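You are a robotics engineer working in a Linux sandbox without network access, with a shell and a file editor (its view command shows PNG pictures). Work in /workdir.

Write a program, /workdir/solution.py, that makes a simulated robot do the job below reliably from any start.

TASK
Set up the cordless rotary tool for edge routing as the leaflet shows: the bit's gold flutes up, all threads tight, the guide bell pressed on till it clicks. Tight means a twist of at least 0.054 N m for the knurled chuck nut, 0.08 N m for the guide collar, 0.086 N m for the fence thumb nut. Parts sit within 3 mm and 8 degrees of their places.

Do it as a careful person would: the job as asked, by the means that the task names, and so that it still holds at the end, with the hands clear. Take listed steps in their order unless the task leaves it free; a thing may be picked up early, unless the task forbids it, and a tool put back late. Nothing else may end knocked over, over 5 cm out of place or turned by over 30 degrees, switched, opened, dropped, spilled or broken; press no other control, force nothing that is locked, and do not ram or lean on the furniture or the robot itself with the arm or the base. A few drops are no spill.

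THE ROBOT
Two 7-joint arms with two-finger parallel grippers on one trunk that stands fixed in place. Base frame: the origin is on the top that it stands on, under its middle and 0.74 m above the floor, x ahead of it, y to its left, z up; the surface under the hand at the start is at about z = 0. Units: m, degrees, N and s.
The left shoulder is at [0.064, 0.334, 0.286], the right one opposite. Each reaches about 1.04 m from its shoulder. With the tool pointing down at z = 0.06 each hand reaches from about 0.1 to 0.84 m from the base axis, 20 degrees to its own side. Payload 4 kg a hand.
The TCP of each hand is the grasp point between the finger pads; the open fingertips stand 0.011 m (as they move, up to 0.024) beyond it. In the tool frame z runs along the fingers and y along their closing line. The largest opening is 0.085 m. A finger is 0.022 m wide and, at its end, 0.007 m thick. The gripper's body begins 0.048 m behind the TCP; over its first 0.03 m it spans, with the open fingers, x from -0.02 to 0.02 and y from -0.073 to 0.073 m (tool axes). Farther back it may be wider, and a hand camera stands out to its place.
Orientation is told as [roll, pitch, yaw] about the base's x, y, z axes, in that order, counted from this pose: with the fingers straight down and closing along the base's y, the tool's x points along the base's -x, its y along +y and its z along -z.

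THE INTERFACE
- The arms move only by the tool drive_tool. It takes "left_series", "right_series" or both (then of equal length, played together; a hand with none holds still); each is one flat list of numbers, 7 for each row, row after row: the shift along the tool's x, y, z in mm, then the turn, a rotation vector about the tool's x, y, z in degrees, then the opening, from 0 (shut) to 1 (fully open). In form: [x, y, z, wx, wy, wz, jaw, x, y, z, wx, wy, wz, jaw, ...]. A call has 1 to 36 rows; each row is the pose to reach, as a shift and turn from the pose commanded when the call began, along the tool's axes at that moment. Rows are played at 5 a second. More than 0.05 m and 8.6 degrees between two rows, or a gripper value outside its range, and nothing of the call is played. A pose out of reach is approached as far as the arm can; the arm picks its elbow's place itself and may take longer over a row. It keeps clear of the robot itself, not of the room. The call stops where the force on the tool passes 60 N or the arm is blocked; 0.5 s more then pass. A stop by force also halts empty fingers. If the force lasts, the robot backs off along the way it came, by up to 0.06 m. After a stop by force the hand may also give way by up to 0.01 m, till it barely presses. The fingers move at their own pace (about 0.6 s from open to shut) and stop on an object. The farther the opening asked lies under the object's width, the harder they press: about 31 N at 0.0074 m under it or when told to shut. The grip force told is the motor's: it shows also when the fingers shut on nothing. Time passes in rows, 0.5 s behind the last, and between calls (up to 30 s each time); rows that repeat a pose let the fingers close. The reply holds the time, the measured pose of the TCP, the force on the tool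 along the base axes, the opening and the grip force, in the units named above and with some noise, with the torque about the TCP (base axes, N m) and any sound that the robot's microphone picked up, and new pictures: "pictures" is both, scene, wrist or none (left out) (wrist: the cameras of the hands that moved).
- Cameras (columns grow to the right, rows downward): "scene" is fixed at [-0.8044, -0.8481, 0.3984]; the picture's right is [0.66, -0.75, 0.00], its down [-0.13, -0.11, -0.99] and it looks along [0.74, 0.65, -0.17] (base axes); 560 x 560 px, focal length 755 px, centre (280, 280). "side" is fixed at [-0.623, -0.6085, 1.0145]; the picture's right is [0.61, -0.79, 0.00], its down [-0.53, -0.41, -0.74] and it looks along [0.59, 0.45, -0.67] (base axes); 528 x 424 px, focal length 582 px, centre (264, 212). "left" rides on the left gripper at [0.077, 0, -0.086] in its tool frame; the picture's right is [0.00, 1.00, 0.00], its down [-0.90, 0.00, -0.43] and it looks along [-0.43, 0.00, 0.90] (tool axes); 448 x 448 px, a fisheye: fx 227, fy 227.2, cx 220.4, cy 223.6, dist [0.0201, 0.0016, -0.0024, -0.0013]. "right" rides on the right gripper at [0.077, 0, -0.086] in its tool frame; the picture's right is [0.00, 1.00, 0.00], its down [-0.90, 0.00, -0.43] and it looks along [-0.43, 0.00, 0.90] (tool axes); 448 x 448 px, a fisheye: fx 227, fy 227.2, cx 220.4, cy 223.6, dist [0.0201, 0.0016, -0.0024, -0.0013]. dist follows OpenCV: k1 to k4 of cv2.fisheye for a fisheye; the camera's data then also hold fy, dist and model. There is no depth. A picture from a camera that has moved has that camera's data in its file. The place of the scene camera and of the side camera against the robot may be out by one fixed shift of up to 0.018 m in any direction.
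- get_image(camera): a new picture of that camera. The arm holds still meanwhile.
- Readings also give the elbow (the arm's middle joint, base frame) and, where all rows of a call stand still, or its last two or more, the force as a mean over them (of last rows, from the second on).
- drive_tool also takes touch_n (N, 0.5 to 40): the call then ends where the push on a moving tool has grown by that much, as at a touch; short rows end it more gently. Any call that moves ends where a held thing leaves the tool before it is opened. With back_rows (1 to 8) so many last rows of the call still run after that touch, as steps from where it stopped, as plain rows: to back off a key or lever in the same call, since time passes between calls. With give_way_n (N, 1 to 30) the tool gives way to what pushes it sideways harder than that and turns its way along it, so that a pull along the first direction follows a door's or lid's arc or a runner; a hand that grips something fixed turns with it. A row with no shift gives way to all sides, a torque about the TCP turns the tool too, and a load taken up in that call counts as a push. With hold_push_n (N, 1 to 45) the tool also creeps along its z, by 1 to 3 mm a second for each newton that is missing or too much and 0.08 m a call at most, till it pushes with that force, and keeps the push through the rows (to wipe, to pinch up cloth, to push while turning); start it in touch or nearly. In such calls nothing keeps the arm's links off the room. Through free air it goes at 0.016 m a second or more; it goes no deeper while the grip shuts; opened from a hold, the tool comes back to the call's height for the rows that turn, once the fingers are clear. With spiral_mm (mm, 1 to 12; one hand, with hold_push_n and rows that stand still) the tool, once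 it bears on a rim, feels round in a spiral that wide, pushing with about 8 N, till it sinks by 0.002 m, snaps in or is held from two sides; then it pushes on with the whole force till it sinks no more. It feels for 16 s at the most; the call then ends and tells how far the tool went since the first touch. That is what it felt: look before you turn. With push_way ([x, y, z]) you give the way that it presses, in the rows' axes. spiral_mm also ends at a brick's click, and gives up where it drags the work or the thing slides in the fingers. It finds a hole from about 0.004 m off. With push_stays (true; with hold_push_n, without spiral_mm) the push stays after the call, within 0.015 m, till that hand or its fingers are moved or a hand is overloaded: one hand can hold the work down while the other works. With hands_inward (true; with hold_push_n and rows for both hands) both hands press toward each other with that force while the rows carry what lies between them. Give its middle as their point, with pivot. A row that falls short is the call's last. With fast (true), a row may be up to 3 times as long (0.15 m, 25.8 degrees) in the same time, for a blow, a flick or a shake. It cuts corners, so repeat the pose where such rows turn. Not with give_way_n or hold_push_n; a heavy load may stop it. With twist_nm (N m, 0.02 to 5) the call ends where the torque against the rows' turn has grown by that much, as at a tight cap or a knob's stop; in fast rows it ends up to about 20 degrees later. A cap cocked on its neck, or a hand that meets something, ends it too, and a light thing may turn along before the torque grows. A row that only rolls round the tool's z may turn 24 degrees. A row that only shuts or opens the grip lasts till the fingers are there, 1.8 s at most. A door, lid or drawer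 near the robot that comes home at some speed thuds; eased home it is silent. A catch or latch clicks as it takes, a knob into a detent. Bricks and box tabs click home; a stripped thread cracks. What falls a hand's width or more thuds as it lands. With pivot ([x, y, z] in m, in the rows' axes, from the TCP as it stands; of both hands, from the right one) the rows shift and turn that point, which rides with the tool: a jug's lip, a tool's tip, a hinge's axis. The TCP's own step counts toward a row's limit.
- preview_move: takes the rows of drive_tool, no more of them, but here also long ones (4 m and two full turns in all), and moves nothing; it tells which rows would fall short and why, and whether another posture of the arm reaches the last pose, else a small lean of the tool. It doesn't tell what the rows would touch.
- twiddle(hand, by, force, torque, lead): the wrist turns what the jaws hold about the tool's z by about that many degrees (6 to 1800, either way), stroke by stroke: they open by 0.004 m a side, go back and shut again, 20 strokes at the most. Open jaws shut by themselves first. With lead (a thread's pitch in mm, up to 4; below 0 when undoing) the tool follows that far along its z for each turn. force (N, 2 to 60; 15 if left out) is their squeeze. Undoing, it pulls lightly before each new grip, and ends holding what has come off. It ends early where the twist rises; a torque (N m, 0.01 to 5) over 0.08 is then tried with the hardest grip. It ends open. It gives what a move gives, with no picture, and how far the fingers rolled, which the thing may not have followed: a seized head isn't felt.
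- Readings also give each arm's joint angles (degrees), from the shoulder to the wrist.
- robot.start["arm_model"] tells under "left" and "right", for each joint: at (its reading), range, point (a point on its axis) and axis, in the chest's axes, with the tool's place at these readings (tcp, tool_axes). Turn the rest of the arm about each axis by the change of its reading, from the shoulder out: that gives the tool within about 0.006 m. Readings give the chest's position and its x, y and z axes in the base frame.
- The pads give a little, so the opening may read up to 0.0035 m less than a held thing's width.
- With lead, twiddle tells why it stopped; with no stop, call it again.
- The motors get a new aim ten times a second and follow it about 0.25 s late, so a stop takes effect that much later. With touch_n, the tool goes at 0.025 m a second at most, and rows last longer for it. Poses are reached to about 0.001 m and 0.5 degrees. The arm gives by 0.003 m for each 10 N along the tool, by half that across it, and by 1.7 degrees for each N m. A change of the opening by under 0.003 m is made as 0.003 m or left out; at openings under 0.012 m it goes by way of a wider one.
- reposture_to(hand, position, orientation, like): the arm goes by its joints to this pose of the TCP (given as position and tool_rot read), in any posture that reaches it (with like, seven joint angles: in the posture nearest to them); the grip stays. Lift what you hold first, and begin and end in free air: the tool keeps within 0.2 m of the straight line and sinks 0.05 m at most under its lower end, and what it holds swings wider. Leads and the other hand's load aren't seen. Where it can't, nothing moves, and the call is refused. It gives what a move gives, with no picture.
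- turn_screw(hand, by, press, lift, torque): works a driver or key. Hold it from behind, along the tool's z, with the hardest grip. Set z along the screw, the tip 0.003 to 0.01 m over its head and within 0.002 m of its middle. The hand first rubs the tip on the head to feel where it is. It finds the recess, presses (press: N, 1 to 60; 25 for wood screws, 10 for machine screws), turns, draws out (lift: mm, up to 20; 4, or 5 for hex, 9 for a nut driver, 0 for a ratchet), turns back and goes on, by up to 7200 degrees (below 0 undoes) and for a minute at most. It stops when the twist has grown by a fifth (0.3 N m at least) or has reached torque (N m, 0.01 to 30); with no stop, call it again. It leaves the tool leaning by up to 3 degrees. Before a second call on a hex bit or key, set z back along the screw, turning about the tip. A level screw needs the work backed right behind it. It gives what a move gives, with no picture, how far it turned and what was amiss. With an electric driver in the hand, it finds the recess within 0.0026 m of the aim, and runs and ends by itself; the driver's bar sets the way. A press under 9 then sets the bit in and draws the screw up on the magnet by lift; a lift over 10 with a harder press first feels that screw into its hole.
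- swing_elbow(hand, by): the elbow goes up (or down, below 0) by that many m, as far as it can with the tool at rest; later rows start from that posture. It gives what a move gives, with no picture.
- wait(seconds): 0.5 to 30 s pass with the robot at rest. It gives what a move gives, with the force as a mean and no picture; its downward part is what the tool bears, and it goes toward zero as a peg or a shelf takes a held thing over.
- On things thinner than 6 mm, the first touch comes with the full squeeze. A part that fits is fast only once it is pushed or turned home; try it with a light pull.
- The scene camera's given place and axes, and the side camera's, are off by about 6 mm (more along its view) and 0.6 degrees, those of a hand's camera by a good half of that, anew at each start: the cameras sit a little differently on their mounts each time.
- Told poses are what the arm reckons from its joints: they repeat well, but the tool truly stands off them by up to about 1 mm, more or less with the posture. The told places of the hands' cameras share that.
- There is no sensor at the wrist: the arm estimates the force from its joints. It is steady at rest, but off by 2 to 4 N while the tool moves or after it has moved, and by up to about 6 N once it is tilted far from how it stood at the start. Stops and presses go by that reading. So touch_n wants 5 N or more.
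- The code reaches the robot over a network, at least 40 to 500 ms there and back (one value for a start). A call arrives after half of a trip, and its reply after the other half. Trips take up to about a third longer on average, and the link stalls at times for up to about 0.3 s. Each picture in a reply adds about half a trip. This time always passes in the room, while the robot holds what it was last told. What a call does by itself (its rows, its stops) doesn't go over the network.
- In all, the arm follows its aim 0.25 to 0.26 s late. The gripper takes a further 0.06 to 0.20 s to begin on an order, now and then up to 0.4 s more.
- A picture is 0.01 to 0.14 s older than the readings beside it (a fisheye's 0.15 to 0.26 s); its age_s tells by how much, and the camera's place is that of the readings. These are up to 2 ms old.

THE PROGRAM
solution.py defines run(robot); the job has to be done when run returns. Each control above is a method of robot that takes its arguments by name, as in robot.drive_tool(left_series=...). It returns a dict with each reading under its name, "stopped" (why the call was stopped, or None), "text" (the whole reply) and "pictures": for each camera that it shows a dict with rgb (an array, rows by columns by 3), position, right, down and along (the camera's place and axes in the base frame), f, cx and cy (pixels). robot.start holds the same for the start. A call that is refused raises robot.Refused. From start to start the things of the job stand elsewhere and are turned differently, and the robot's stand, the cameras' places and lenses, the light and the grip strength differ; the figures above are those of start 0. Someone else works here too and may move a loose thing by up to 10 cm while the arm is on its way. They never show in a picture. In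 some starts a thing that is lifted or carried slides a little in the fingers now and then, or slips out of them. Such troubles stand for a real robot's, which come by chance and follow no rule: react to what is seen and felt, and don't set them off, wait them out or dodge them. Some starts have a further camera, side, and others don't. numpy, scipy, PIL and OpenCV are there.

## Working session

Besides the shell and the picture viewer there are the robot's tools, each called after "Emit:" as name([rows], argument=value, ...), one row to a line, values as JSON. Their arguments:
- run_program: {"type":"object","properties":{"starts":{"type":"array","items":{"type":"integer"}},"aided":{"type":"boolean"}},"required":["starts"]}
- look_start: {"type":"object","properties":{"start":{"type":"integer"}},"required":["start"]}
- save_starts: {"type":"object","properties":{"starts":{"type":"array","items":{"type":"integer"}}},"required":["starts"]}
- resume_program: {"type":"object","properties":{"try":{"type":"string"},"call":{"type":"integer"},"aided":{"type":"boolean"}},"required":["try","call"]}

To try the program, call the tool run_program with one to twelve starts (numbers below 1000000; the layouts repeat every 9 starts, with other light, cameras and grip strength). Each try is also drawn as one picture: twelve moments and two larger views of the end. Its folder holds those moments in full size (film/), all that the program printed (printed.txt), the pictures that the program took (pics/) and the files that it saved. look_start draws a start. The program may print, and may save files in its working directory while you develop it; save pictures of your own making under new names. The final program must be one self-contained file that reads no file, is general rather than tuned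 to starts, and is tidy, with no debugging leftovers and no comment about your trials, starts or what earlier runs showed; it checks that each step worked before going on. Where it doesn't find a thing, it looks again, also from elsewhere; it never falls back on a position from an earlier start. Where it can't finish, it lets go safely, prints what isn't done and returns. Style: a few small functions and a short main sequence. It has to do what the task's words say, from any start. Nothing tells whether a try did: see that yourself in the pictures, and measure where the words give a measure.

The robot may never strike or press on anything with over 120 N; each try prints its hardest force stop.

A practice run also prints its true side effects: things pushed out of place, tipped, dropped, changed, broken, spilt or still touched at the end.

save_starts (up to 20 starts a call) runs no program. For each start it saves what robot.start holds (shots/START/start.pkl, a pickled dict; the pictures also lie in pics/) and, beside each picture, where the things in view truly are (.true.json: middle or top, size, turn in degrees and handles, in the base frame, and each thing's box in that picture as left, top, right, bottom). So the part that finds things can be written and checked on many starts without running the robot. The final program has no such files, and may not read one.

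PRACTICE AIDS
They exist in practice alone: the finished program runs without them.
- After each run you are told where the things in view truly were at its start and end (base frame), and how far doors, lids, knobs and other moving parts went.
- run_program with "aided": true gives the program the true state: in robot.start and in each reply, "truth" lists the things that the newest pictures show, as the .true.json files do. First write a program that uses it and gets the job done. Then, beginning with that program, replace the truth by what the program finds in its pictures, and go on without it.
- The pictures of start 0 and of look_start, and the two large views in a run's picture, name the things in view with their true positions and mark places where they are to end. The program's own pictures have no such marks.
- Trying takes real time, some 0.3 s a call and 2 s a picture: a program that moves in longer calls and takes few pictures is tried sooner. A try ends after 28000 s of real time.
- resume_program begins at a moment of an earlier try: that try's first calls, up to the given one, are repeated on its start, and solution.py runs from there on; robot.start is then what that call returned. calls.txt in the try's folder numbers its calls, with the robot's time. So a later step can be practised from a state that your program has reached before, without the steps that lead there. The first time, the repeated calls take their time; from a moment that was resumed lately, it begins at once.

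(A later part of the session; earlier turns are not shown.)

View /workdir/dev/m_scene.png

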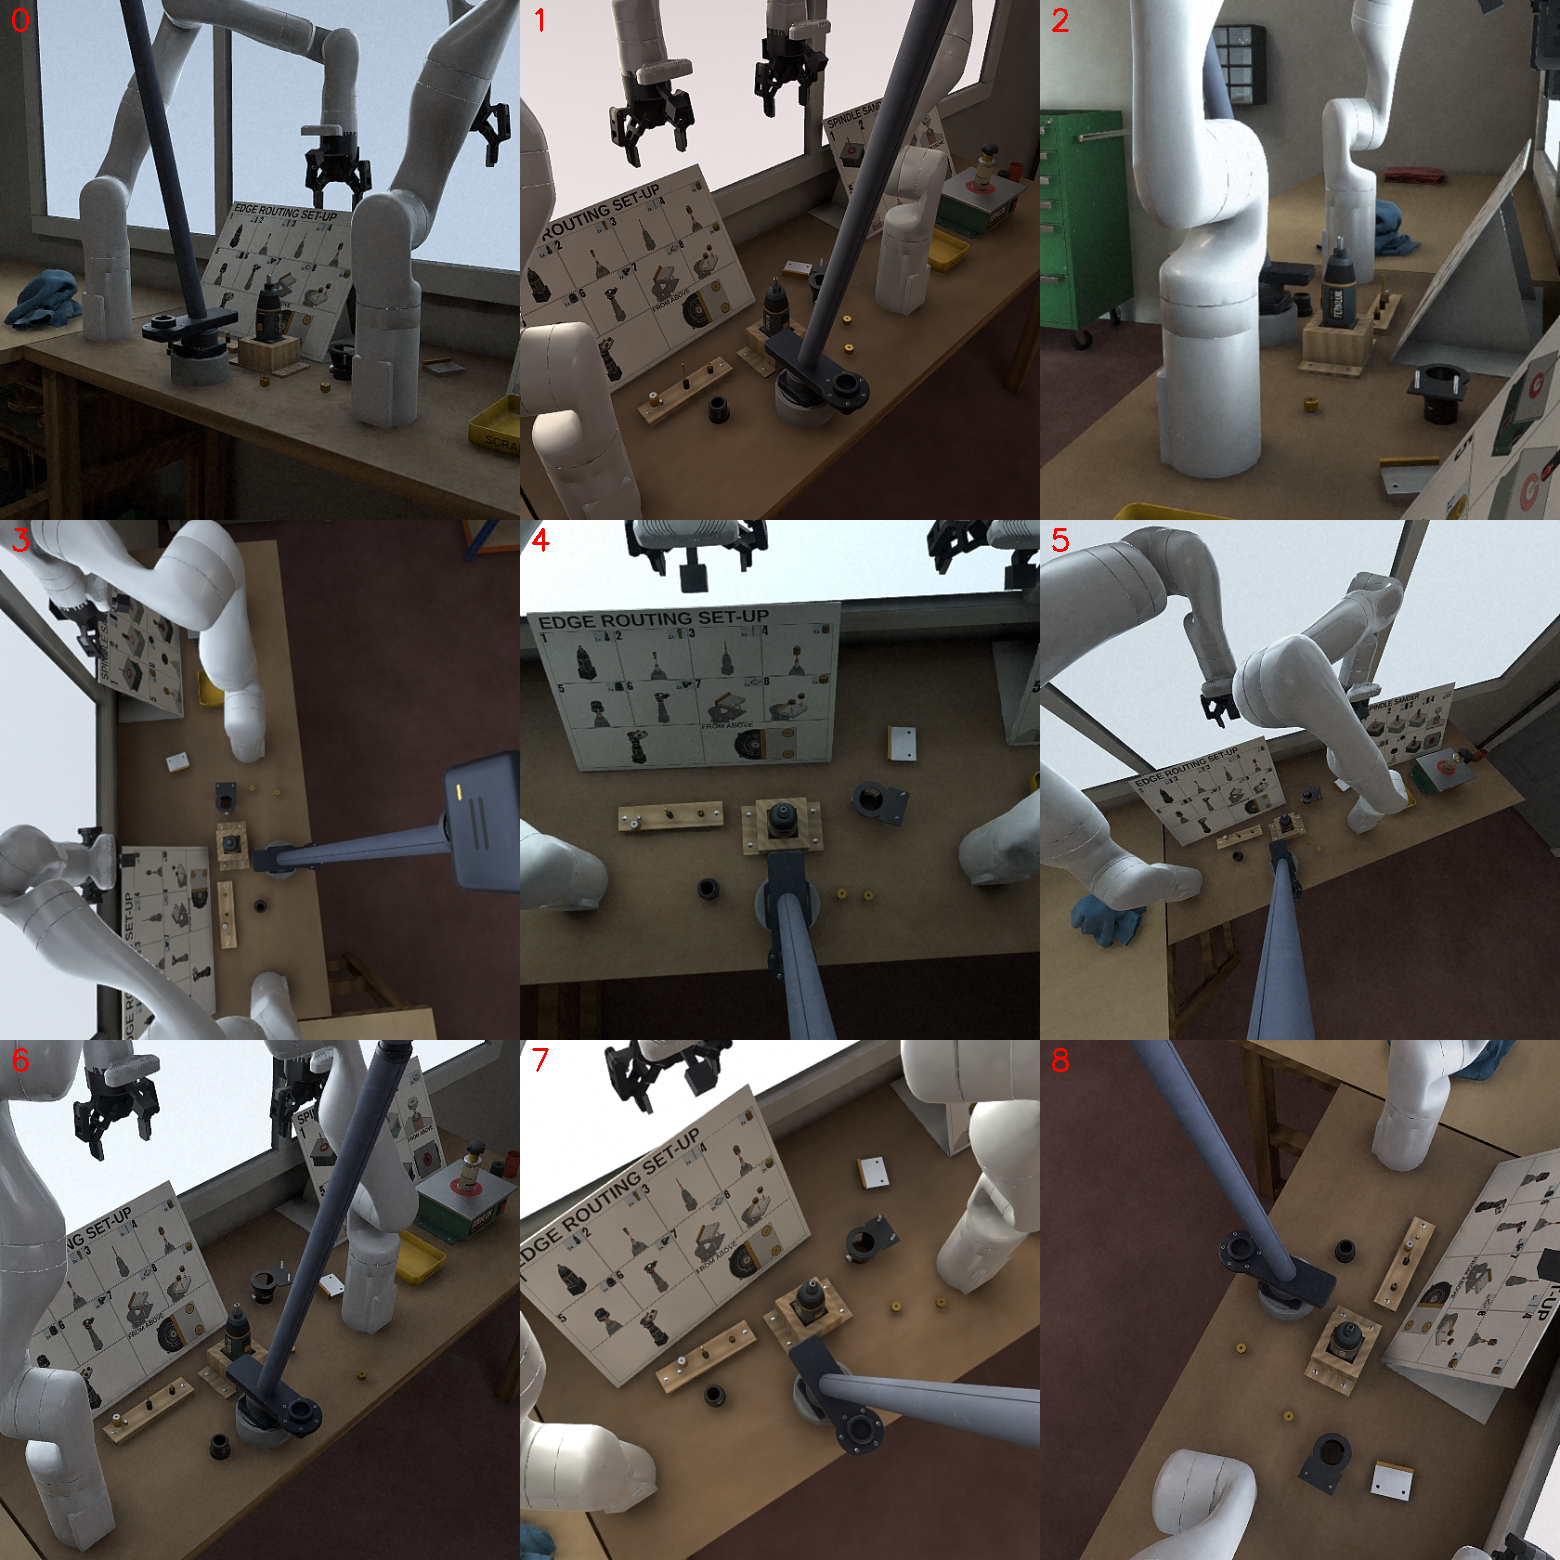

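View /workdir/dev/m_right.png

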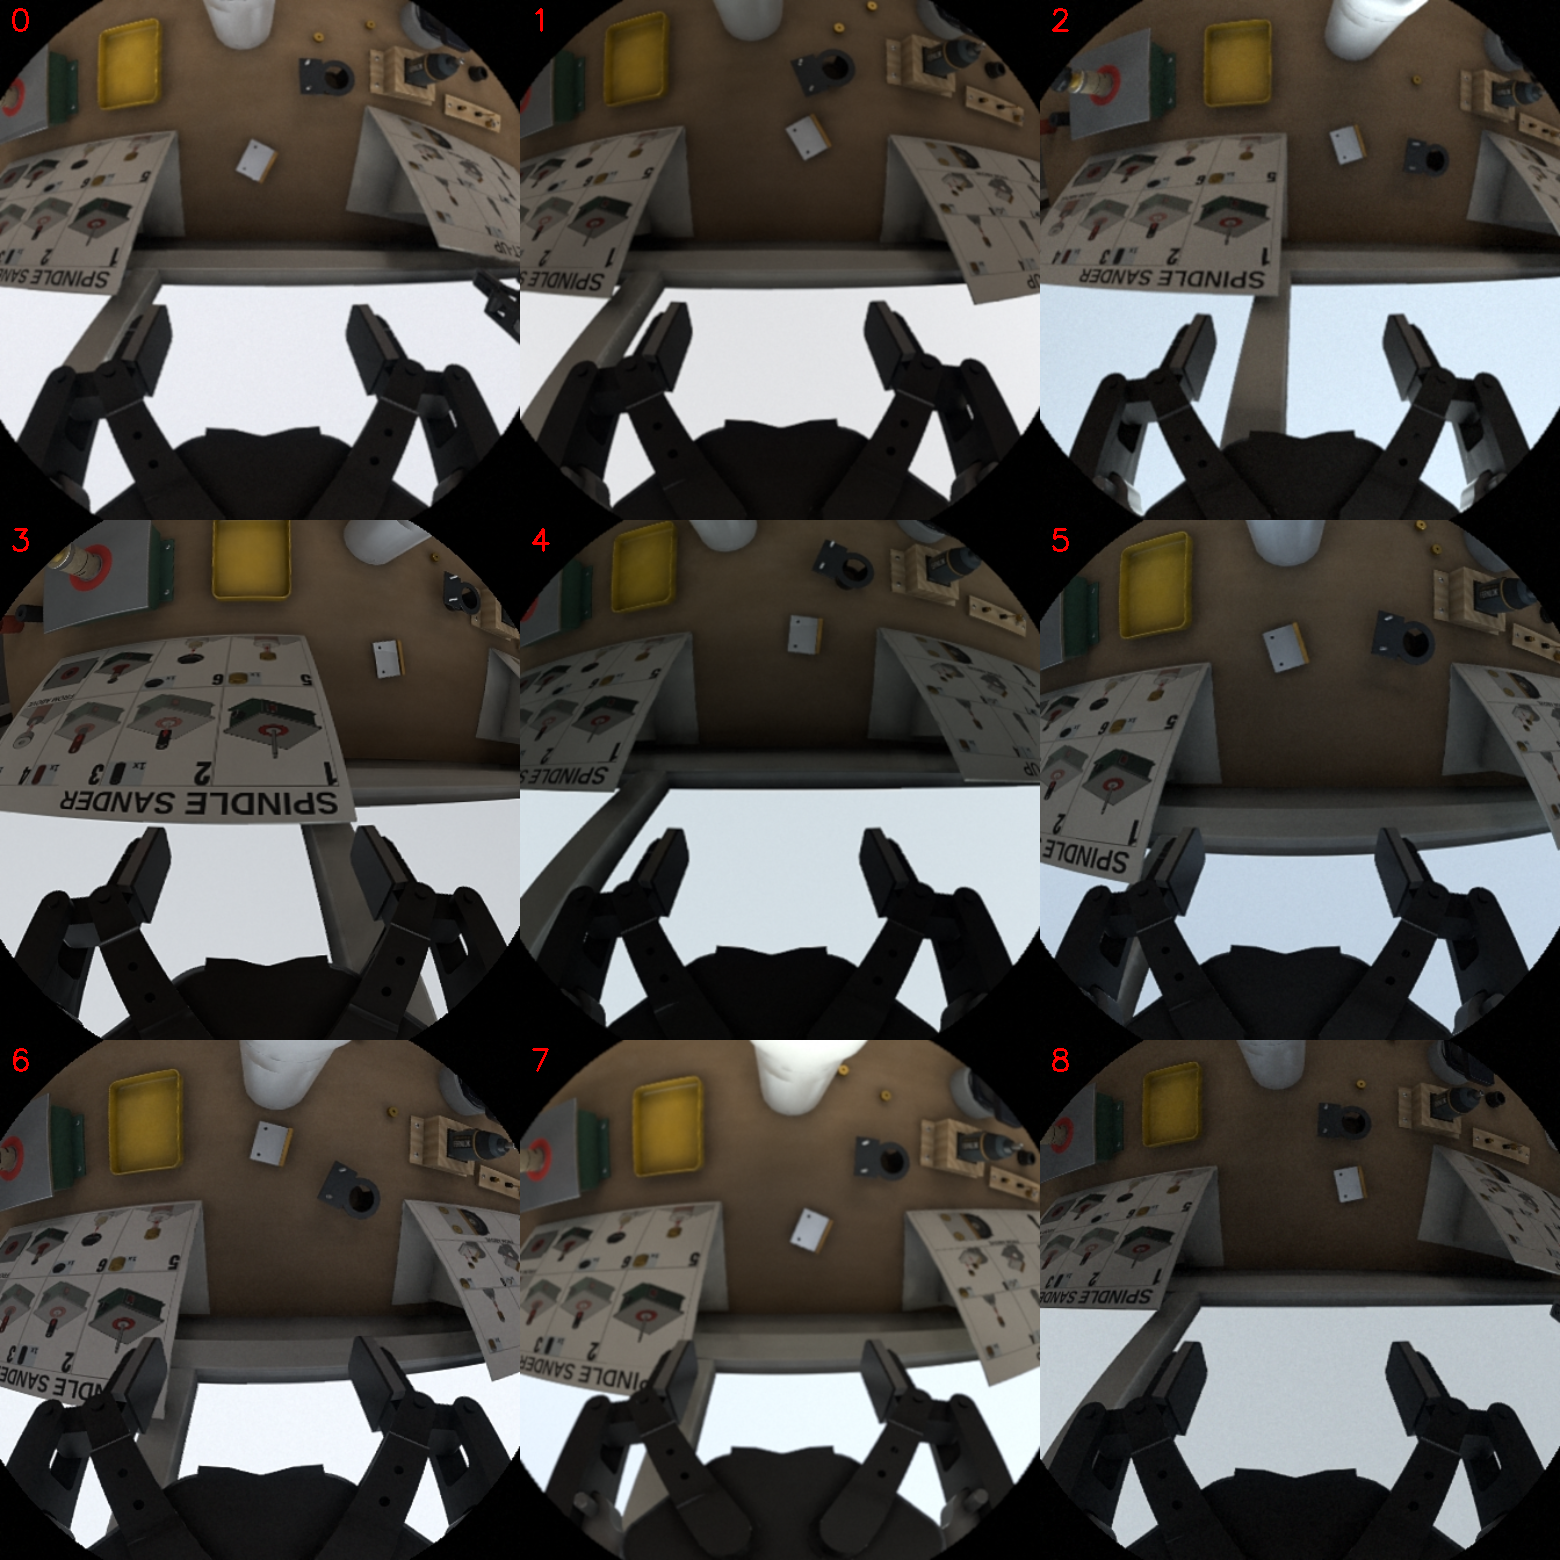

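```bash
cd /workdir; cat > dev/base.py <<'E'
import numpy as np, cv2, pickle
from scipy.spatial.transform import Rotation as Rot
R0=np.diag([-1.,1.,-1.])
def rot(roll=0,pitch=0,yaw=0):
    return Rot.from_euler('xyz',[roll,pitch,yaw],degrees=True).as_matrix()@R0
class Arm:
    def __init__(s,robot,side):
        s.robot=robot; s.side=side; s.take(robot.start); s.jaw=min(1,s.width/0.085); s.n=0
    def take(s,r):
        s.r=r
        s.p=np.array(r[s.side+'_position']); s.rpy=r[s.side+'_tool_rot']; s.R=rot(*s.rpy)
        s.f=np.array(r[s.side+'_contact_force']); s.width=r[s.side+'_grip_width']; s.q=r[s.side+'_joint angles']
        return r
    def rows(s,p,R,jaw,step=0.03,turn=8.0):
        d=s.R.T@(np.array(p)-s.p); w=Rot.from_matrix(s.R.T@R).as_rotvec(degrees=True)
        n=int(max(1,np.ceil(np.linalg.norm(d)/step),np.ceil(np.linalg.norm(w)/turn)))
        out=[]
        for i in range(1,n+1): out+=list(d*1000*i/n)+list(w*i/n)+[jaw]
        return [float(x) for x in out]
    def go(s,p=None,R=None,jaw=None,step=0.03,**k):
        p=s.p if p is None else p; R=s.R if R is None else R
        if jaw is not None: s.jaw=jaw
        r=s.take(s.robot.drive_tool(**{s.side+'_series':s.rows(p,R,s.jaw,step)},**k))
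        print(s.side,'go',np.round(p,4),'->',s.p,s.rpy,'f',s.f,'w',s.width,'q',s.q,r['stopped'])
        return r
    def snap(s,name):
        r=s.robot.get_image(camera=s.side)
        pic=r['pictures'][s.side]
        pickle.dump(dict(pic=pic,p=s.p,R=s.R,truth=r.get('truth'),keys=list(r)),open(f'{name}.pkl','wb'))
        return pic
E
cat dev/base.py > solution.py; cat >> solution.py <<'E'
def run(robot):
    L=Arm(robot,'left'); Rr=Arm(robot,'right')
    print(robot.start.get('truth'))
    L.go([0.3,0.08,0.40],rot(0,0,0))
    print(L.r['text'])
    for i,(y,x,z) in enumerate([(0.20,0.28,0.235),(0.08,0.27,0.235),(-0.04,0.26,0.235),(-0.04,0.22,0.2),(0.08,0.21,0.17),(0.2,0.225,0.17)]):
        L.go([x,y,z],rot(0,-20,0))
        L.snap(f'leaf{i}')
    L.go([0.2,0.13,0.25],rot(0,0,0))
    L.go([0.155,0.13,0.12],rot(0,0,0)); L.snap('rack')
    L.go([0.155,0.13,0.25],rot(0,0,0))
    L.go([0.2,0.2,0.3],rot(0,0,0))
    Rr.go([0.2,-0.2,0.3],rot(0,0,0)); Rr.snap('r0')
    Rr.go([0.2,-0.2,0.15],rot(0,0,0)); Rr.snap('r1')
E
```

```text
(no output)
```

Emit:
run_program(starts=[0], aided=true)

```text
start 0: the program ran to its end; ended at 24 s after 22 calls; force stops 0; side effects: none; picture: runs/002_start0/film.png
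truly, at the start (base frame, m): collet middle [0.155, 0.08, 0.023], turned -90.0 degrees; fluted trimming bit middle [0.155, 0.13, 0.041], turned -90.0 degrees; edge fence middle [0.3, -0.306, 0.009], turned -117.0 degrees; knurled chuck nut middle [0.166, 0.168, 0.023], turned -89.0 degrees; guide collar middle [0.065, 0.132, 0.017], turned -57.0 degrees; guide bell middle [0.162, -0.203, 0.036], turned -87.0 degrees; fence thumb nut middle [0.037, -0.115, 0.007], turned -107.0 degrees; fence thumb nut middle [0.08, -0.207, 0.007], turned -65.0 degrees; edge guide leaflet middle [0.311, 0.076, 0.133], turned -97.0 degrees; cordless rotary tool middle [0.125, -0.05, 0.087], turned -90.0 degrees; sander leaflet middle [0.339, -0.65, 0.133], turned -90.0 degrees
truly, at the end (base frame, m): collet middle [0.155, 0.08, 0.023], turned -90.0 degrees; fluted trimming bit middle [0.155, 0.13, 0.041], turned -90.0 degrees; edge fence middle [0.3, -0.306, 0.009], turned -117.0 degrees; knurled chuck nut middle [0.166, 0.168, 0.023], turned -89.0 degrees; guide collar middle [0.065, 0.132, 0.017], turned -57.0 degrees; guide bell middle [0.162, -0.203, 0.036], turned -87.0 degrees; fence thumb nut middle [0.037, -0.115, 0.007], turned -107.0 degrees; fence thumb nut middle [0.08, -0.207, 0.007], turned -65.0 degrees; cordless rotary tool middle [0.125, -0.05, 0.087], turned -90.0 degrees; edge guide leaflet middle [0.311, 0.076, 0.133], turned -97.0 degrees; scrap tray middle [0.115, -0.52, 0.015], turned -90.0 degrees
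t_contact_force: [1.3, 0.4, -1.2]
left_wrist_torque: [-0.02, 0.13, -0.04]
left_grip_width: 0.0852
left_grasp_force: 0.1
left_joint angles: [42.2, 4.5, -4.2, 84.7, 0.3, 90.8, 133.6]
left_elbow: [0.0881, 0.3121, 0.7052]
right_position: [0.3423, -0.3067, 0.3695]
right_tool_rot: [0.0, 0.0, 0.0]
right_contact_force: [0.0, 0.0, 0.0]
right_wrist_torque: [-0.01, -0.01, 0.0]
right_grip_width: 0.0852
right_grasp_force: 0.1
right_joint angles: [94.3, -21.9, 63.7, 100.4, 19.6, 89.8, 147.6]
right_elbow: [0.08, -0.4811, 0.6781]
left joints allow a turn about the tool's z of: [40.0, -310.0]
chest position: [-0.0001, -0.0002, 0.2858]
chest axes: [[1.0, 0.0, 0.0], [0.0, 1.0, 0.0], [0.0, 0.0, 1.0]]
left go [0.28  0.2   0.235] -> [0.2797 0.2001 0.2345] [0.1, -20.0, 0.2] f [1.1 1.  0.6] w 0.0852 q [38.6, -12.3, -7.7, 135.2, 18.4, 44.6, 121.7] None
left go [0.27  0.08  0.235] -> [0.2709 0.0807 0.2353] [0.3, -19.9, -0.2] f [0.8 1.2 0.7] w 0.0852 q [45.5, 2.7, -22.2, 122.4, 25.6, 50.3, 96.9] None
left go [ 0.26  -0.04   0.235] -> [ 0.2583 -0.04    0.2354] [0.0, -20.2, -0.2] f [1.5 1.6 0.4] w 0.0852 q [58.0, 17.3, -22.9, 105.5, 31.5, 58.8, 83.8] None
left go [ 0.22 -0.04  0.2 ] -> [ 0.2201 -0.0409  0.2002] [-0.3, -20.2, 0.0] f [1.6 0.7 1.4] w 0.0852 q [63.5, 19.5, -23.4, 110.3, 34.5, 55.0, 73.5] None
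left go [0.21 0.08 0.17] -> [0.2095 0.0802 0.1701] [-0.4, -19.6, 0.4] f [0.  0.4 0.3] w 0.0852 q [58.1, 8.4, -23.6, 132.5, 35.2, 42.1, 71.3] None
left go [0.225 0.2   0.17 ] -> [0.223  0.1802 0.171 ] [0.7, -19.9, 0.0] f [ 0.9 -0.7  1.1] w 0.0852 q [39.4, -4.7, -27.1, 144.8, 29.2, 35.4, 90.0] None
left go [0.2  0.13 0.25] -> [0.1989 0.1296 0.2499] [-0.4, -0.3, -0.4] f [ 1.4  1.3 -0.5] w 0.0852 q [39.9, -4.9, -13.8, 122.3, -1.3, 61.9, 127.3] None
left go [0.155 0.13  0.12 ] -> [0.1549 0.1303 0.1202] [0.4, 0.2, 0.2] f [1.4 0.4 1.1] w 0.0852 q [50.6, 9.7, -15.5, 140.5, 5.1, 30.6, 109.6] None
left go [0.155 0.13  0.25 ] -> [0.1546 0.1311 0.2499] [-0.1, -0.1, 0.2] f [ 1.6  0.2 -0.3] w 0.0852 q [46.3, -8.2, -15.2, 124.9, -2.4, 62.9, 119.4] None
left go [0.2 0.2 0.3] -> [0.2012 0.2003 0.2996] [-0.2, 0.0, -0.3] f [ 1.3 -1.3  0.7] w 0.0852 q [40.9, -15.5, -0.7, 120.6, -0.4, 74.7, 138.9] None
right go [ 0.2 -0.2  0.3] -> [ 0.1993 -0.2003  0.3   ] [-0.1, 0.0, 0.0] f [-0.2  1.2  0.7] w 0.0852 q [88.3, -20.3, 30.2, 121.4, 10.4, 76.6, 117.9] None
right go [ 0.2  -0.2   0.15] -> [ 0.1998 -0.2     0.1492] [-0.2, 0.0, 0.0] f [-0.9  0.4 -0.3] w 0.0852 q [89.8, -1.9, 46.8, 143.4, 2.5, 38.1, 135.1] None
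```

```bash
cd /workdir; ls runs/002_start0 runs/002_start0/*/; ls; cat runs/002_start0/calls.txt | cut -c1-200; head -c 1500 runs/002_start0/printed.txt
```

```text
runs/002_start0:
calls.txt
film
film.png
leaf0.pkl
leaf1.pkl
leaf2.pkl
leaf3.pkl
leaf4.pkl
leaf5.pkl
pics
printed.txt
r0.pkl
r1.pkl
rack.pkl
solution.py

runs/002_start0/film/:
00_0s.png
01_0s.png
02_6s.png
03_6s.png
04_12s.png
05_12s.png
06_17s.png
07_17s.png
08_22s.png
09_22s.png
10_24s.png
11_24s.png

runs/002_start0/pics/:
000_left.json
000_left.png
000_right.json
000_right.png
000_scene.json
000_scene.png
000_side.json
000_side.png
003_left.json
003_left.png
006_left.json
006_left.png
008_left.json
008_left.png
010_left.json
010_left.png
013_left.json
013_left.png
015_left.json
015_left.png
019_left.json
019_left.png
024_right.json
024_right.png
026_right.json
026_right.png
dev
pics
runs
shots
solution.py
start0
1 1.9 s drive_tool
2 3.9 s drive_tool
3 4.0 s get_image
4 6.4 s drive_tool
5 6.4 s get_image
6 8.1 s drive_tool
7 8.1 s get_image
8 9.9 s drive_tool
9 10.0 s get_image
10 11.6 s drive_tool
11 11.7 s get_image
12 13.5 s drive_tool
13 13.5 s get_image
14 15.2 s drive_tool
15 16.8 s drive_tool
16 16.9 s get_image
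17 18.5 s drive_tool
18 19.9 s drive_tool
19 22.0 s drive_tool
20 22.1 s get_image
21 23.9 s drive_tool
22 24.0 s get_image
[{'name': 'collet', 'centre': [0.155, 0.08, 0.023], 'size': [0.007, 0.007, 0.02], 'yaw': -90.0, 'tilt': 0, 'foot_top_z': [0.013, 0.033]}, {'name': 'fluted trimming bit', 'centre': [0.155, 0.13, 0.041], 'size': [0.003, 0.003, 0.058], 'yaw': -90.0, 'tilt': 0, 'foot_top_z': [0.012, 0.07]}, {'name': 'edge fence', 'centre': [0.3, -0.306, 0.009], 'size': [0.048, 0.058, 0.017], 'yaw': -117.0, 'tilt': 0, 'foot_top_z': [0.0, 0.017]}, {'name': 'knurled chuck nut', 'centre': [0.166, 0.168, 0.023], 'size': [0.015, 0.015, 0.022], 'yaw': -89.0, 'tilt': 0, 'foot_top_z': [0.012, 0.034]}, {'name': 'guide collar', 'centre': [0.065, 0.132, 0.017], 'size': [0.033, 0.034, 0.033], 'yaw': -57.0, 'tilt': 0, 'foot_top_z': [0.0, 0.033]}, {'name': 'guide bell', 'centre': [0.162, -0.203, 0.036], 'size': [0.085, 0.058, 0.072], 'yaw': -87.0, 'tilt': 0, 'foot_top_z': [0.0, 0.072]}, {'name': 'fence thumb nut', 'centre': [0.037, -0.115, 0.007], 'size': [0.016, 0.016, 0.014], 'yaw': -107.0, 'tilt': 0, 'foot_top_z': [0.0, 0.014]}, {'name': 'fence thumb nut', 'centre': [0.08, -0.207, 0.007], 'size': [0.016, 0.016, 0.014], 'yaw': -65.0, 'tilt': 0, 'foot_top_z': [0.0, 0.014]}, {'name': 'edge guide leaflet', 'centre': [0.311, 0.076, 0.133], 'size': [0.42, 0.193, 0.265], 'yaw': -97.0, 'tilt': 0, 'foot_top_z': [0.0, 0.265]}, {'name': 'cordless rotary tool', 'centre': [0.125, -0.05, 0.087], 'size': [0.046, 0.046, 0.161], 'yaw': -90.0, 'tilt': 0, 'foot_top_z': [0.006, 0.167]}, {'name': 'sander leaflet', 'centre': [0.3
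```

```bash
cd /workdir; cat > dev/view.py <<'E'
import sys,pickle,numpy as np,cv2
def load(f):
    if f.endswith('.pkl'): return pickle.load(open(f,'rb'))['pic']['rgb'][:,:,::-1].copy()
    return cv2.imread(f)
def bright(im,g=0.6):
    return (255*(im/255.)**g).astype(np.uint8)
if __name__=='__main__':
    out=sys.argv[1]; cols=int(sys.argv[2]); sc=float(sys.argv[3]); crop=eval(sys.argv[4]); flip=int(sys.argv[5])
    ims=[]
    for f in sys.argv[6:]:
        im=bright(load(f))
        if crop: im=im[crop[1]:crop[3],crop[0]:crop[2]]
        im=cv2.resize(im,None,fx=sc,fy=sc,interpolation=cv2.INTER_CUBIC)
        if flip: im=im[::-1,::-1].copy()
        cv2.putText(im,f.split('/')[-1][:-4],(4,14),0,0.5,(0,0,255),1)
        ims.append(im)
    while len(ims)%cols: ims.append(ims[0]*0)
    cv2.imwrite(out,np.vstack([np.hstack(ims[i:i+cols]) for i in range(0,len(ims),cols)]))
E
R=runs/002_start0; python3 dev/view.py dev/a.png 2 2 "(24,0,424,300)" 1 $R/leaf0.pkl $R/leaf2.pkl $R/leaf5.pkl $R/leaf3.pkl;  python3 dev/view.py dev/b.png 2 2 "(24,0,424,300)" 1 $R/leaf4.pkl $R/rack.pkl $R/r0.pkl $R/r1.pkl
```

```text
(no output)
```

View /workdir/dev/a.png

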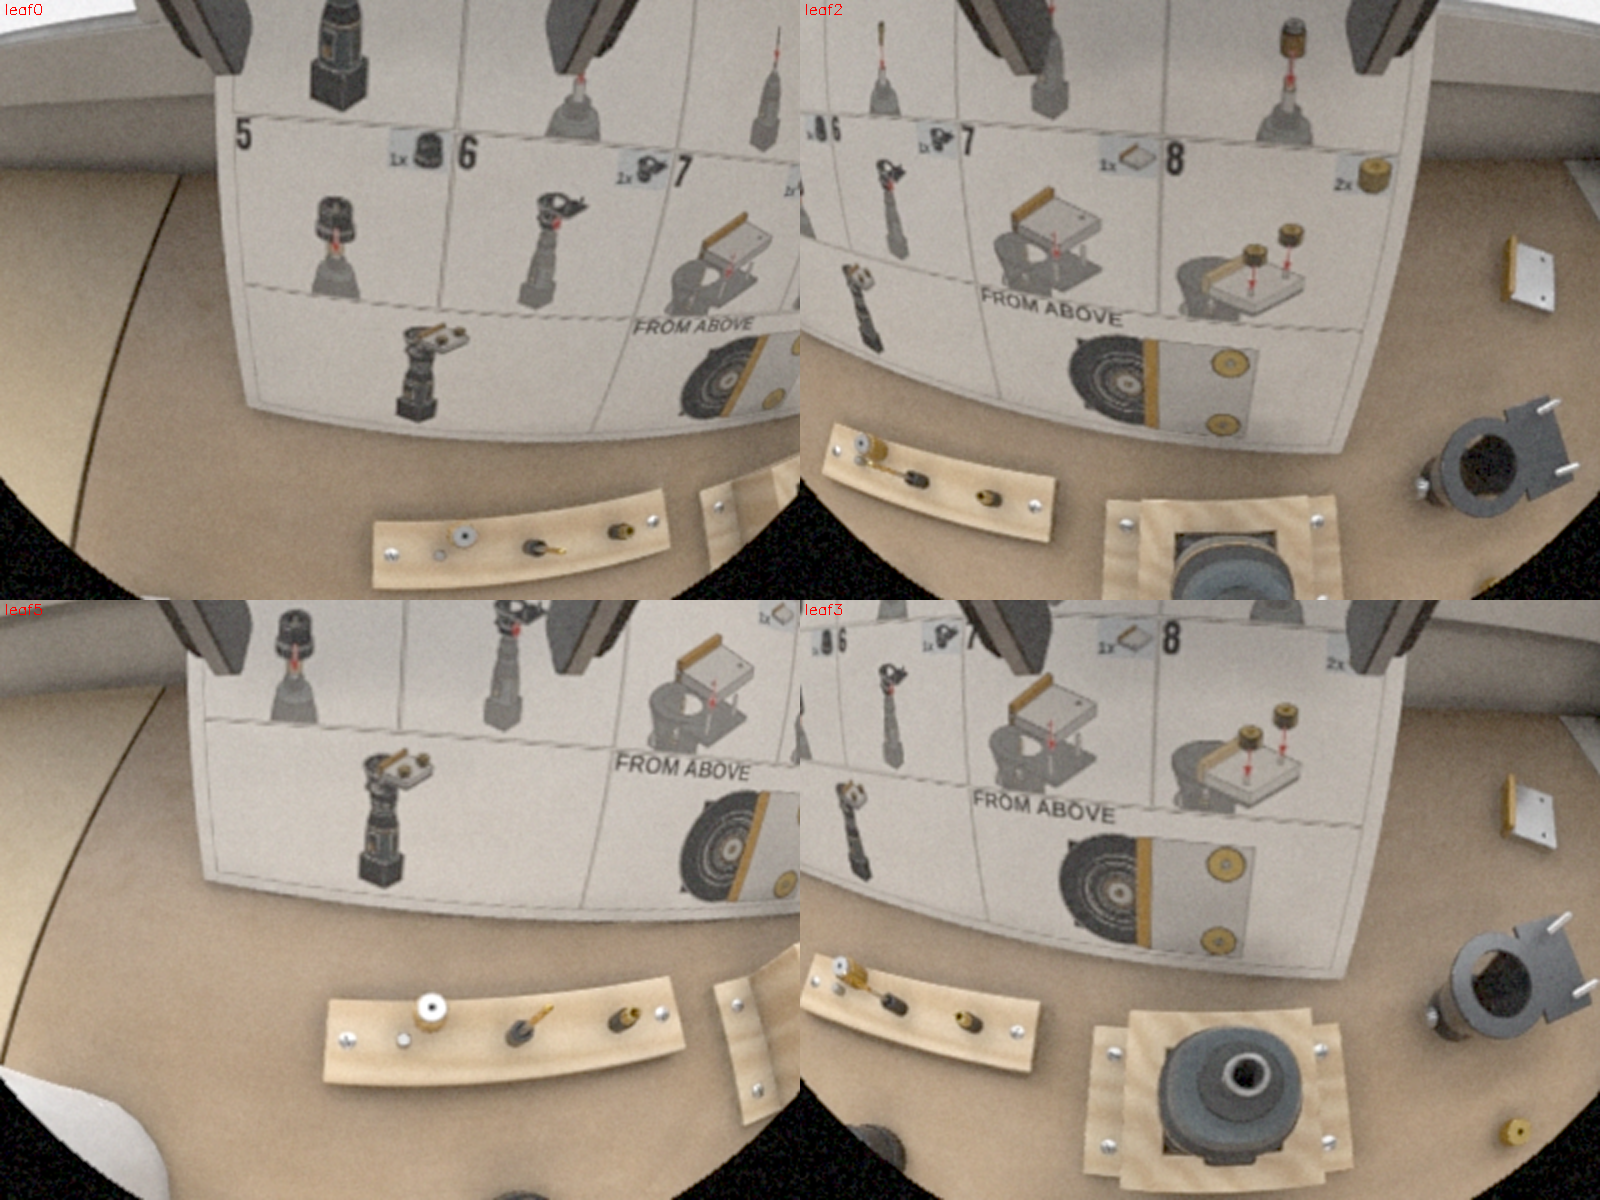

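View /workdir/dev/b.png

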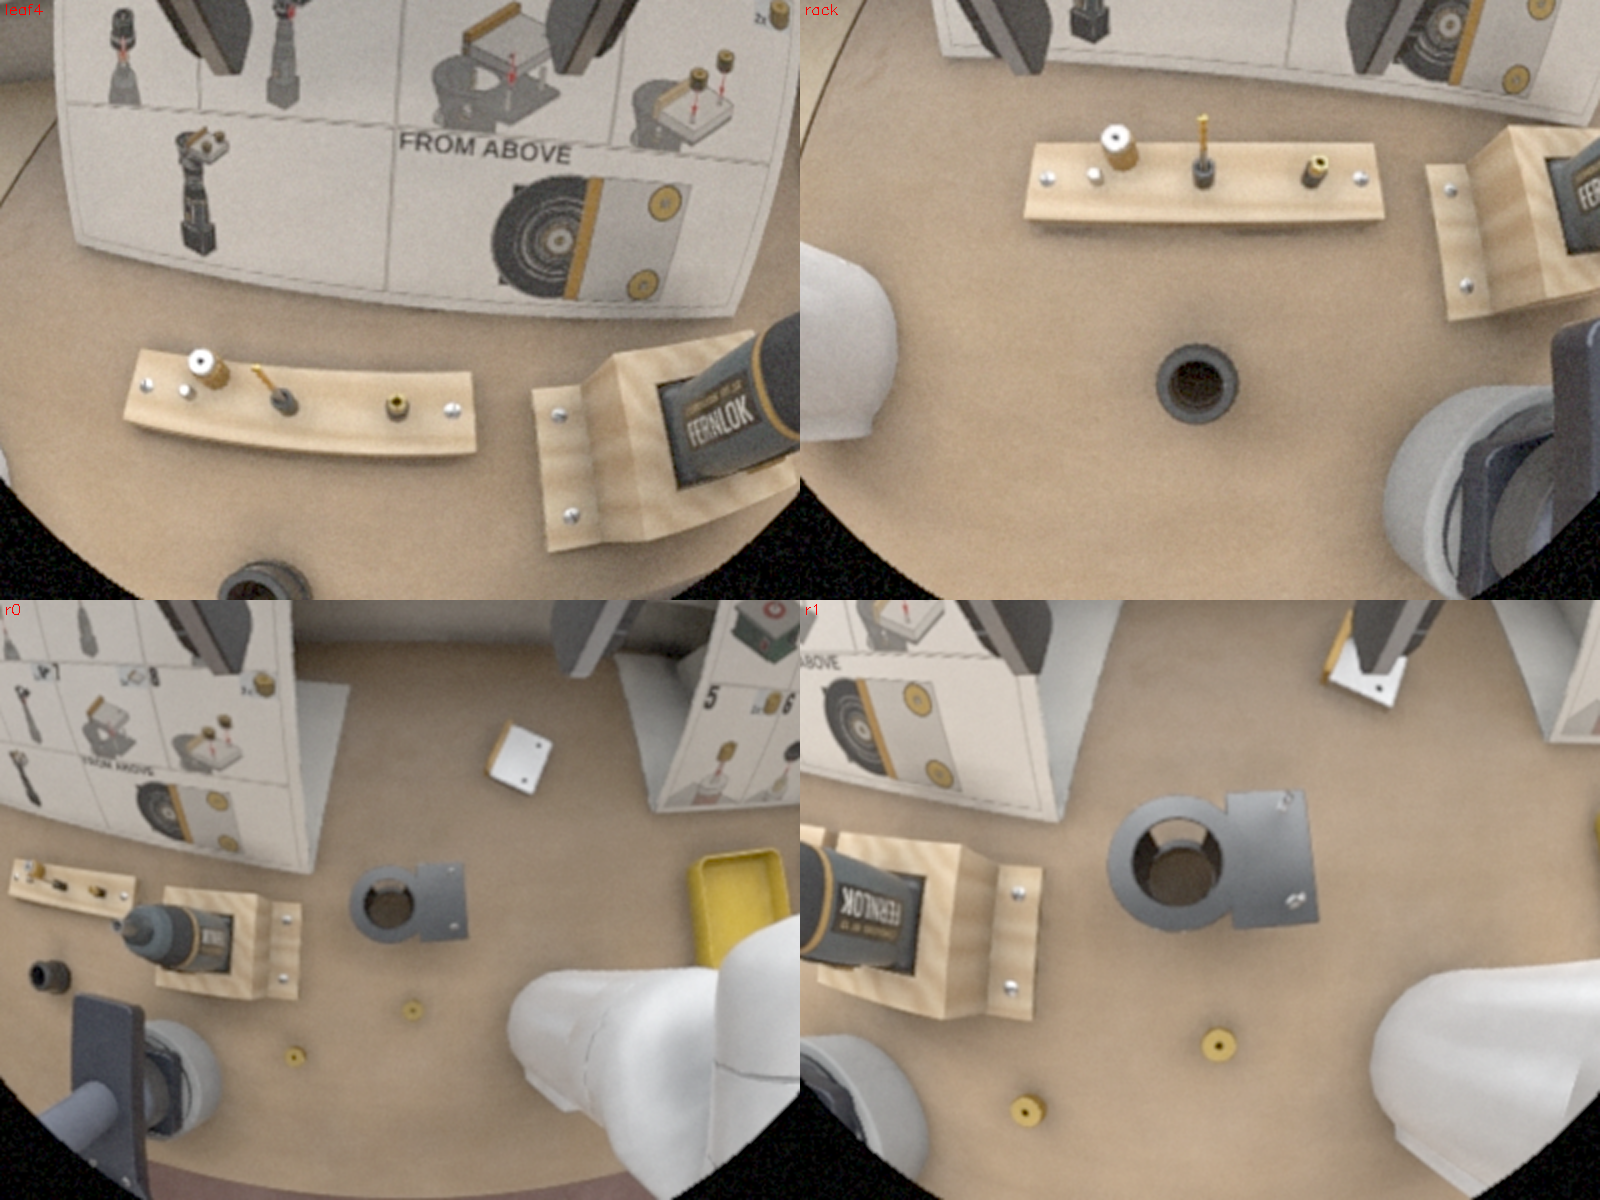

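```bash
cd /workdir; cat > dev/sharp.py <<'E'
import pickle,numpy as np,cv2
for s in range(18):
    d=pickle.load(open(f'shots/{s}/start.pkl','rb'))
    o=[]
    for c in ['left','right']:
        p=d['pictures'][c]; g=p['rgb'].astype(float).mean(2)
        roi=g[250:400,100:350]
        gx=np.abs(np.diff(roi,axis=1))
        o.append((c,round(np.percentile(gx,99.7)/(roi.max()-roi.min()),2),round(g[20:200,150:300].mean()),round(np.std(g[:20,:20]),1),round(np.std(g[270:330,190:250]),1),p['f'],p['cx'],p['cy'],list(np.round(p['rgb'][270:330,190:250].mean((0,1))).astype(int))))
    print(s,*[' '.join(map(str,x)).replace('np.int64','') for x in o],sep=' | ')
E
python3 dev/sharp.py
```

```text
0 | left 0.37 104 1.7 3.2 227.0 220.4 223.6 [(232), (233), (240)] | right 0.34 65 0.7 1.3 227.0 220.4 223.6 [(234), (235), (242)]
1 | left 0.43 74 0.4 0.8 227.0 220.4 223.6 [(248), (252), (255)] | right 0.36 44 0.5 0.8 227.0 220.4 223.6 [(225), (226), (229)]
2 | left 0.4 62 0.5 1.0 227.0 220.4 223.6 [(188), (201), (208)] | right 0.36 64 1.0 72.0 227.0 220.4 223.6 [(163), (171), (176)]
3 | left 0.46 80 0.4 0.7 227.0 220.4 223.6 [(208), (217), (229)] | right 0.53 64 0.5 0.9 227.0 220.4 223.6 [(207), (211), (215)]
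4 | left 0.29 57 1.1 2.0 227.0 220.4 223.6 [(214), (223), (231)] | right 0.43 34 0.4 0.8 227.0 220.4 223.6 [(210), (221), (227)]
5 | left 0.29 69 0.4 0.7 227.0 220.4 223.6 [(215), (218), (225)] | right 0.47 51 0.9 68.1 227.0 220.4 223.6 [(150), (162), (173)]
6 | left 0.46 70 0.8 1.3 227.0 220.4 223.6 [(206), (213), (217)] | right 0.45 64 0.8 85.1 227.0 220.4 223.6 [(168), (171), (175)]
7 | left 0.51 80 0.4 0.7 227.0 220.4 223.6 [(229), (222), (224)] | right 0.31 79 0.5 76.5 227.0 220.4 223.6 [(191), (199), (201)]
8 | left 0.69 89 0.6 0.7 227.0 220.4 223.6 [(241), (255), (255)] | right 0.5 39 1.1 1.9 227.0 220.4 223.6 [(189), (198), (204)]
9 | left 0.32 81 1.0 1.9 227.0 220.4 223.6 [(239), (249), (251)] | right 0.53 57 0.9 59.4 227.0 220.4 223.6 [(220), (216), (211)]
10 | left 0.54 73 0.9 1.6 227.0 220.4 223.6 [(219), (227), (233)] | right 0.51 64 0.6 1.0 227.0 220.4 223.6 [(238), (254), (255)]
11 | left 0.46 41 0.9 1.5 227.0 220.4 223.6 [(190), (190), (196)] | right 0.32 48 0.6 72.8 227.0 220.4 223.6 [(189), (192), (200)]
12 | left 0.48 49 1.4 2.2 227.0 220.4 223.6 [(233), (241), (250)] | right 0.35 47 0.6 79.6 227.0 220.4 223.6 [(100), (106), (111)]
13 | left 0.36 78 0.6 1.0 227.0 220.4 223.6 [(201), (208), (213)] | right 0.46 59 1.2 2.3 227.0 220.4 223.6 [(216), (228), (237)]
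14 | left 0.51 83 0.8 1.5 227.0 220.4 223.6 [(236), (237), (238)] | right 0.4 80 0.6 66.2 227.0 220.4 223.6 [(210), (212), (214)]
15 | left 0.36 75 0.5 0.8 227.0 220.4 223.6 [(219), (221), (225)] | right 0.35 54 0.5 77.4 227.0 220.4 223.6 [(139), (142), (145)]
16 | left 0.41 58 0.6 1.3 227.0 220.4 223.6 [(227), (235), (246)] | right 0.4 53 1.3 45.1 227.0 220.4 223.6 [(210), (211), (220)]
17 | left 0.51 80 1.1 2.3 227.0 220.4 223.6 [(196), (207), (214)] | right 0.59 65 1.1 1.8 227.0 220.4 223.6 [(205), (213), (218)]
```

```bash
cd /workdir; cat dev/base.py > solution.py; cat >> solution.py <<'E'
def run(robot):
    L=Arm(robot,'left'); Rr=Arm(robot,'right')
    Rr.go([0.35,-0.35,0.4])
    L.go([0.3,0.16,0.42],rot(0,0,0))
    L.go([0.2,0.16,0.36],rot(0,0,90))
    L.go([0.2,0.16,0.36],rot(0,0,178))
    # card frame
    a=np.radians(-6); fw=np.array([np.cos(a),np.sin(a),0]); lf=np.array([-np.sin(a),np.cos(a),0])
    o=np.array([0.303,0.159,0])-0.0965*fw
    up=fw*np.cos(np.radians(63))+np.array([0,0,np.sin(np.radians(63))]); n=np.cross(up,lf); n*=np.sign(n[2])
    R=Rot.from_euler('z',-6,degrees=True).as_matrix()@Rot.from_euler('y',-45,degrees=True).as_matrix()@rot(0,0,180)
    k=0
    for h,ys in [(0.17,(0.1,0.03,-0.055,-0.16)),(0.085,(-0.16,-0.055,0.03,0.1))]:
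        for y in ys:
            L.go(o+up*h+lf*y+n*0.035,R); L.snap(f'leaf{k}'); k+=1
    for y in (0.09,):
        L.go(o+up*0.045+lf*y+n*0.07,R); L.snap(f'leaf{k}'); k+=1
    L.go([0.2,0.2,0.3],rot(0,0,178))
    L.go([0.2,0.2,0.3],rot(0,0,90))
    L.go([0.2,0.2,0.3],rot(0,0,0))
    L.go([0.155,0.13,0.09],rot(0,0,0)); L.snap('rack0')
    L.go([0.155,0.08,0.05],rot(0,0,0)); L.snap('rack1')
    L.go([0.155,0.08,0.1],rot(0,0,0))
    L.go([0.15,0.156,0.1],rot(0,0,0))
    L.go([0.15,0.15,0.04],rot(0,0,0)); L.snap('rack2')
    L.go([0.15,0.15,0.25],rot(0,0,0))
    L.go([0.125,-0.05,0.25],rot(0,0,0)); L.snap('tool0')
    L.go([0.125,-0.05,0.17],rot(0,0,0)); L.snap('tool1')
    L.go([0.125,-0.05,0.14],rot(0,0,0)); L.snap('tool2')
    L.go([0.125,-0.05,0.25],rot(0,0,0))
    L.go([0.2,0.25,0.35],rot(0,0,0))
    Rr.go([0.178,-0.221,0.3],rot(0,0,0))
    Rr.go([0.178,-0.221,0.11],rot(0,0,0)); Rr.snap('bell0')
    Rr.go([0.28,-0.203,0.12],rot(0,0,0)); Rr.snap('bell1')
    Rr.go([0.28,-0.203,0.04],rot(0,0,0)); Rr.snap('fence0')
    Rr.go([0.28,-0.203,0.2],rot(0,0,0))
E
```

```text
(no output)
```

Emit:
run_program(starts=[17], aided=true)

```text
start 17: the program ran to its end; ended at 71 s after 50 calls; force stops 0; side effects: none; picture: runs/003_start17/film.png
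truly, at the start (base frame, m): collet middle [0.155, 0.08, 0.023], turned -90.0 degrees; fluted trimming bit middle [0.155, 0.13, 0.041], turned -90.0 degrees; edge fence middle [0.28, -0.203, 0.009], turned -76.0 degrees; knurled chuck nut middle [0.148, 0.156, 0.023], turned -91.0 degrees; guide collar middle [0.055, 0.103, 0.017], turned -70.0 degrees; guide bell middle [0.178, -0.221, 0.036], turned -92.0 degrees; fence thumb nut middle [0.093, -0.186, 0.007], turned -108.0 degrees; fence thumb nut middle [-0.025, -0.122, 0.007], turned -112.0 degrees; edge guide leaflet middle [0.303, 0.159, 0.133], turned -96.0 degrees; cordless rotary tool middle [0.125, -0.05, 0.087], turned -90.0 degrees
truly, at the end (base frame, m): collet middle [0.155, 0.08, 0.023], turned -90.0 degrees; fluted trimming bit middle [0.155, 0.129, 0.041], turned -72.0 degrees; edge fence middle [0.28, -0.203, 0.009], turned -76.0 degrees; knurled chuck nut middle [0.148, 0.156, 0.023], turned -91.0 degrees; guide collar middle [0.055, 0.103, 0.017], turned -70.0 degrees; guide bell middle [0.178, -0.221, 0.036], turned -92.0 degrees; fence thumb nut middle [0.093, -0.186, 0.007], turned -108.0 degrees; fence thumb nut middle [-0.025, -0.122, 0.007], turned -112.0 degrees; cordless rotary tool middle [0.125, -0.05, 0.087], turned -90.0 degrees; edge guide leaflet middle [0.303, 0.159, 0.133], turned -96.0 degrees; scrap tray middle [0.115, -0.52, 0.015], turned -90.0 degrees
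, 75.1, 141.3] None
left go [0.155 0.13  0.09 ] -> [0.1548 0.1295 0.0902] [-0.1, 0.0, 0.1] f [ 0.8 -2.6 -1.1] w 0.0853 q [48.9, 16.1, -18.5, 143.4, 13.5, 21.8, 100.6] None
left go [0.155 0.08  0.05 ] -> [0.1543 0.0873 0.0498] [1.2, 0.1, 0.1] f [3.4 8.  6.7] w 0.0856 q [59.9, 27.1, -11.7, 138.5, 19.3, 17.0, 91.0] None
left go [0.155 0.08  0.1  ] -> [0.1563 0.073  0.0996] [-1.3, -0.2, -0.3] f [-0.3 -1.9 -1.1] w 0.0853 q [52.3, 18.5, -20.4, 135.0, 13.6, 26.9, 96.6] None
left go [0.15  0.156 0.1  ] -> [0.1504 0.1554 0.1019] [0.2, 0.2, 0.3] f [ 1.6 -1.3 -1.6] w 0.0853 q [4.1, 40.6, -86.8, 145.0, 57.6, 49.9, 44.4] None
left go [0.15 0.15 0.04] -> [0.1503 0.1551 0.1019] [0.3, 0.3, 0.2] f [ 1.6 -1.2 -1.3] w 0.0853 q [4.2, 40.6, -86.7, 144.9, 57.5, 50.0, 44.4] None
left go [0.15 0.15 0.25] -> [0.1491 0.1508 0.2503] [-0.1, 0.0, 0.0] f [-0.1 -2.3 -1.3] w 0.0853 q [-17.4, 38.1, -121.7, 126.2, 32.5, 78.2, 61.9] None
left go [ 0.125 -0.05   0.25 ] -> [ 0.1257 -0.0511  0.249 ] [0.0, 0.0, 0.1] f [ 0.7 -1.2 -1.4] w 0.0853 q [30.1, 37.3, -81.5, 99.8, 37.8, 77.1, 60.5] None
left go [ 0.125 -0.05   0.17 ] -> [ 0.1245 -0.0494  0.1693] [0.0, 0.0, 0.1] f [ 1.4 -0.8  2.1] w 0.0853 q [33.7, 42.6, -75.1, 108.4, 45.4, 66.6, 54.1] None
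left go [ 0.125 -0.05   0.14 ] -> [ 0.1259 -0.0499  0.1406] [0.0, 0.0, 0.1] f [-0.2 -2.6  1.2] w 0.0853 q [35.4, 44.6, -71.8, 110.7, 48.6, 62.8, 51.9] None
left go [ 0.125 -0.05   0.25 ] -> [ 0.1245 -0.05    0.2501] [0.0, -0.1, -0.4] f [ 0.6 -2.2 -1.2] w 0.0853 q [30.1, 37.3, -82.0, 99.8, 38.0, 77.5, 60.6] None
left go [0.2  0.25 0.35] -> [0.1997 0.2498 0.3504] [0.1, 0.0, 0.0] f [ 0.2 -1.7 -1.1] w 0.0853 q [-36.8, 48.9, -143.7, 113.7, 27.7, 107.0, 71.3] None
right go [ 0.178 -0.221  0.3  ] -> [ 0.1788 -0.2206  0.2995] [-0.1, 0.0, 0.0] f [ 1.6 -0.9  2. ] w 0.0853 q [83.6, -24.0, 23.9, 124.0, 9.8, 78.5, 116.5] None
right go [ 0.178 -0.221  0.11 ] -> [ 0.1789 -0.2207  0.1471] [0.0, 0.0, 0.0] f [-0.4 -0.8  1.2] w 0.0853 q [-44.2, -14.4, -69.4, 145.1, -20.4, 41.9, 170.9] None
right go [ 0.28  -0.203  0.12 ] -> [ 0.2807 -0.2029  0.1194] [-0.1, 0.1, 0.1] f [-0.7 -0.1  2.7] w 0.0853 q [-121.7, -15.5, -139.9, 135.2, -17.7, 34.3, 175.6] None
right go [ 0.28  -0.203  0.04 ] -> [ 0.2793 -0.2026  0.0404] [-0.1, 0.1, 0.0] f [-0.1 -1.3  1.3] w 0.0853 q [-148.4, -27.7, -170.9, 141.5, -20.3, 12.0, 176.3] None
right go [ 0.28  -0.203  0.2  ] -> [ 0.2796 -0.2044  0.2   ] [0.1, -0.1, 0.0] f [-0.9 -0.2 -0.6] w 0.0853 q [-130.0, -1.7, -153.7, 127.2, -1.0, 51.2, 157.0] None
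```

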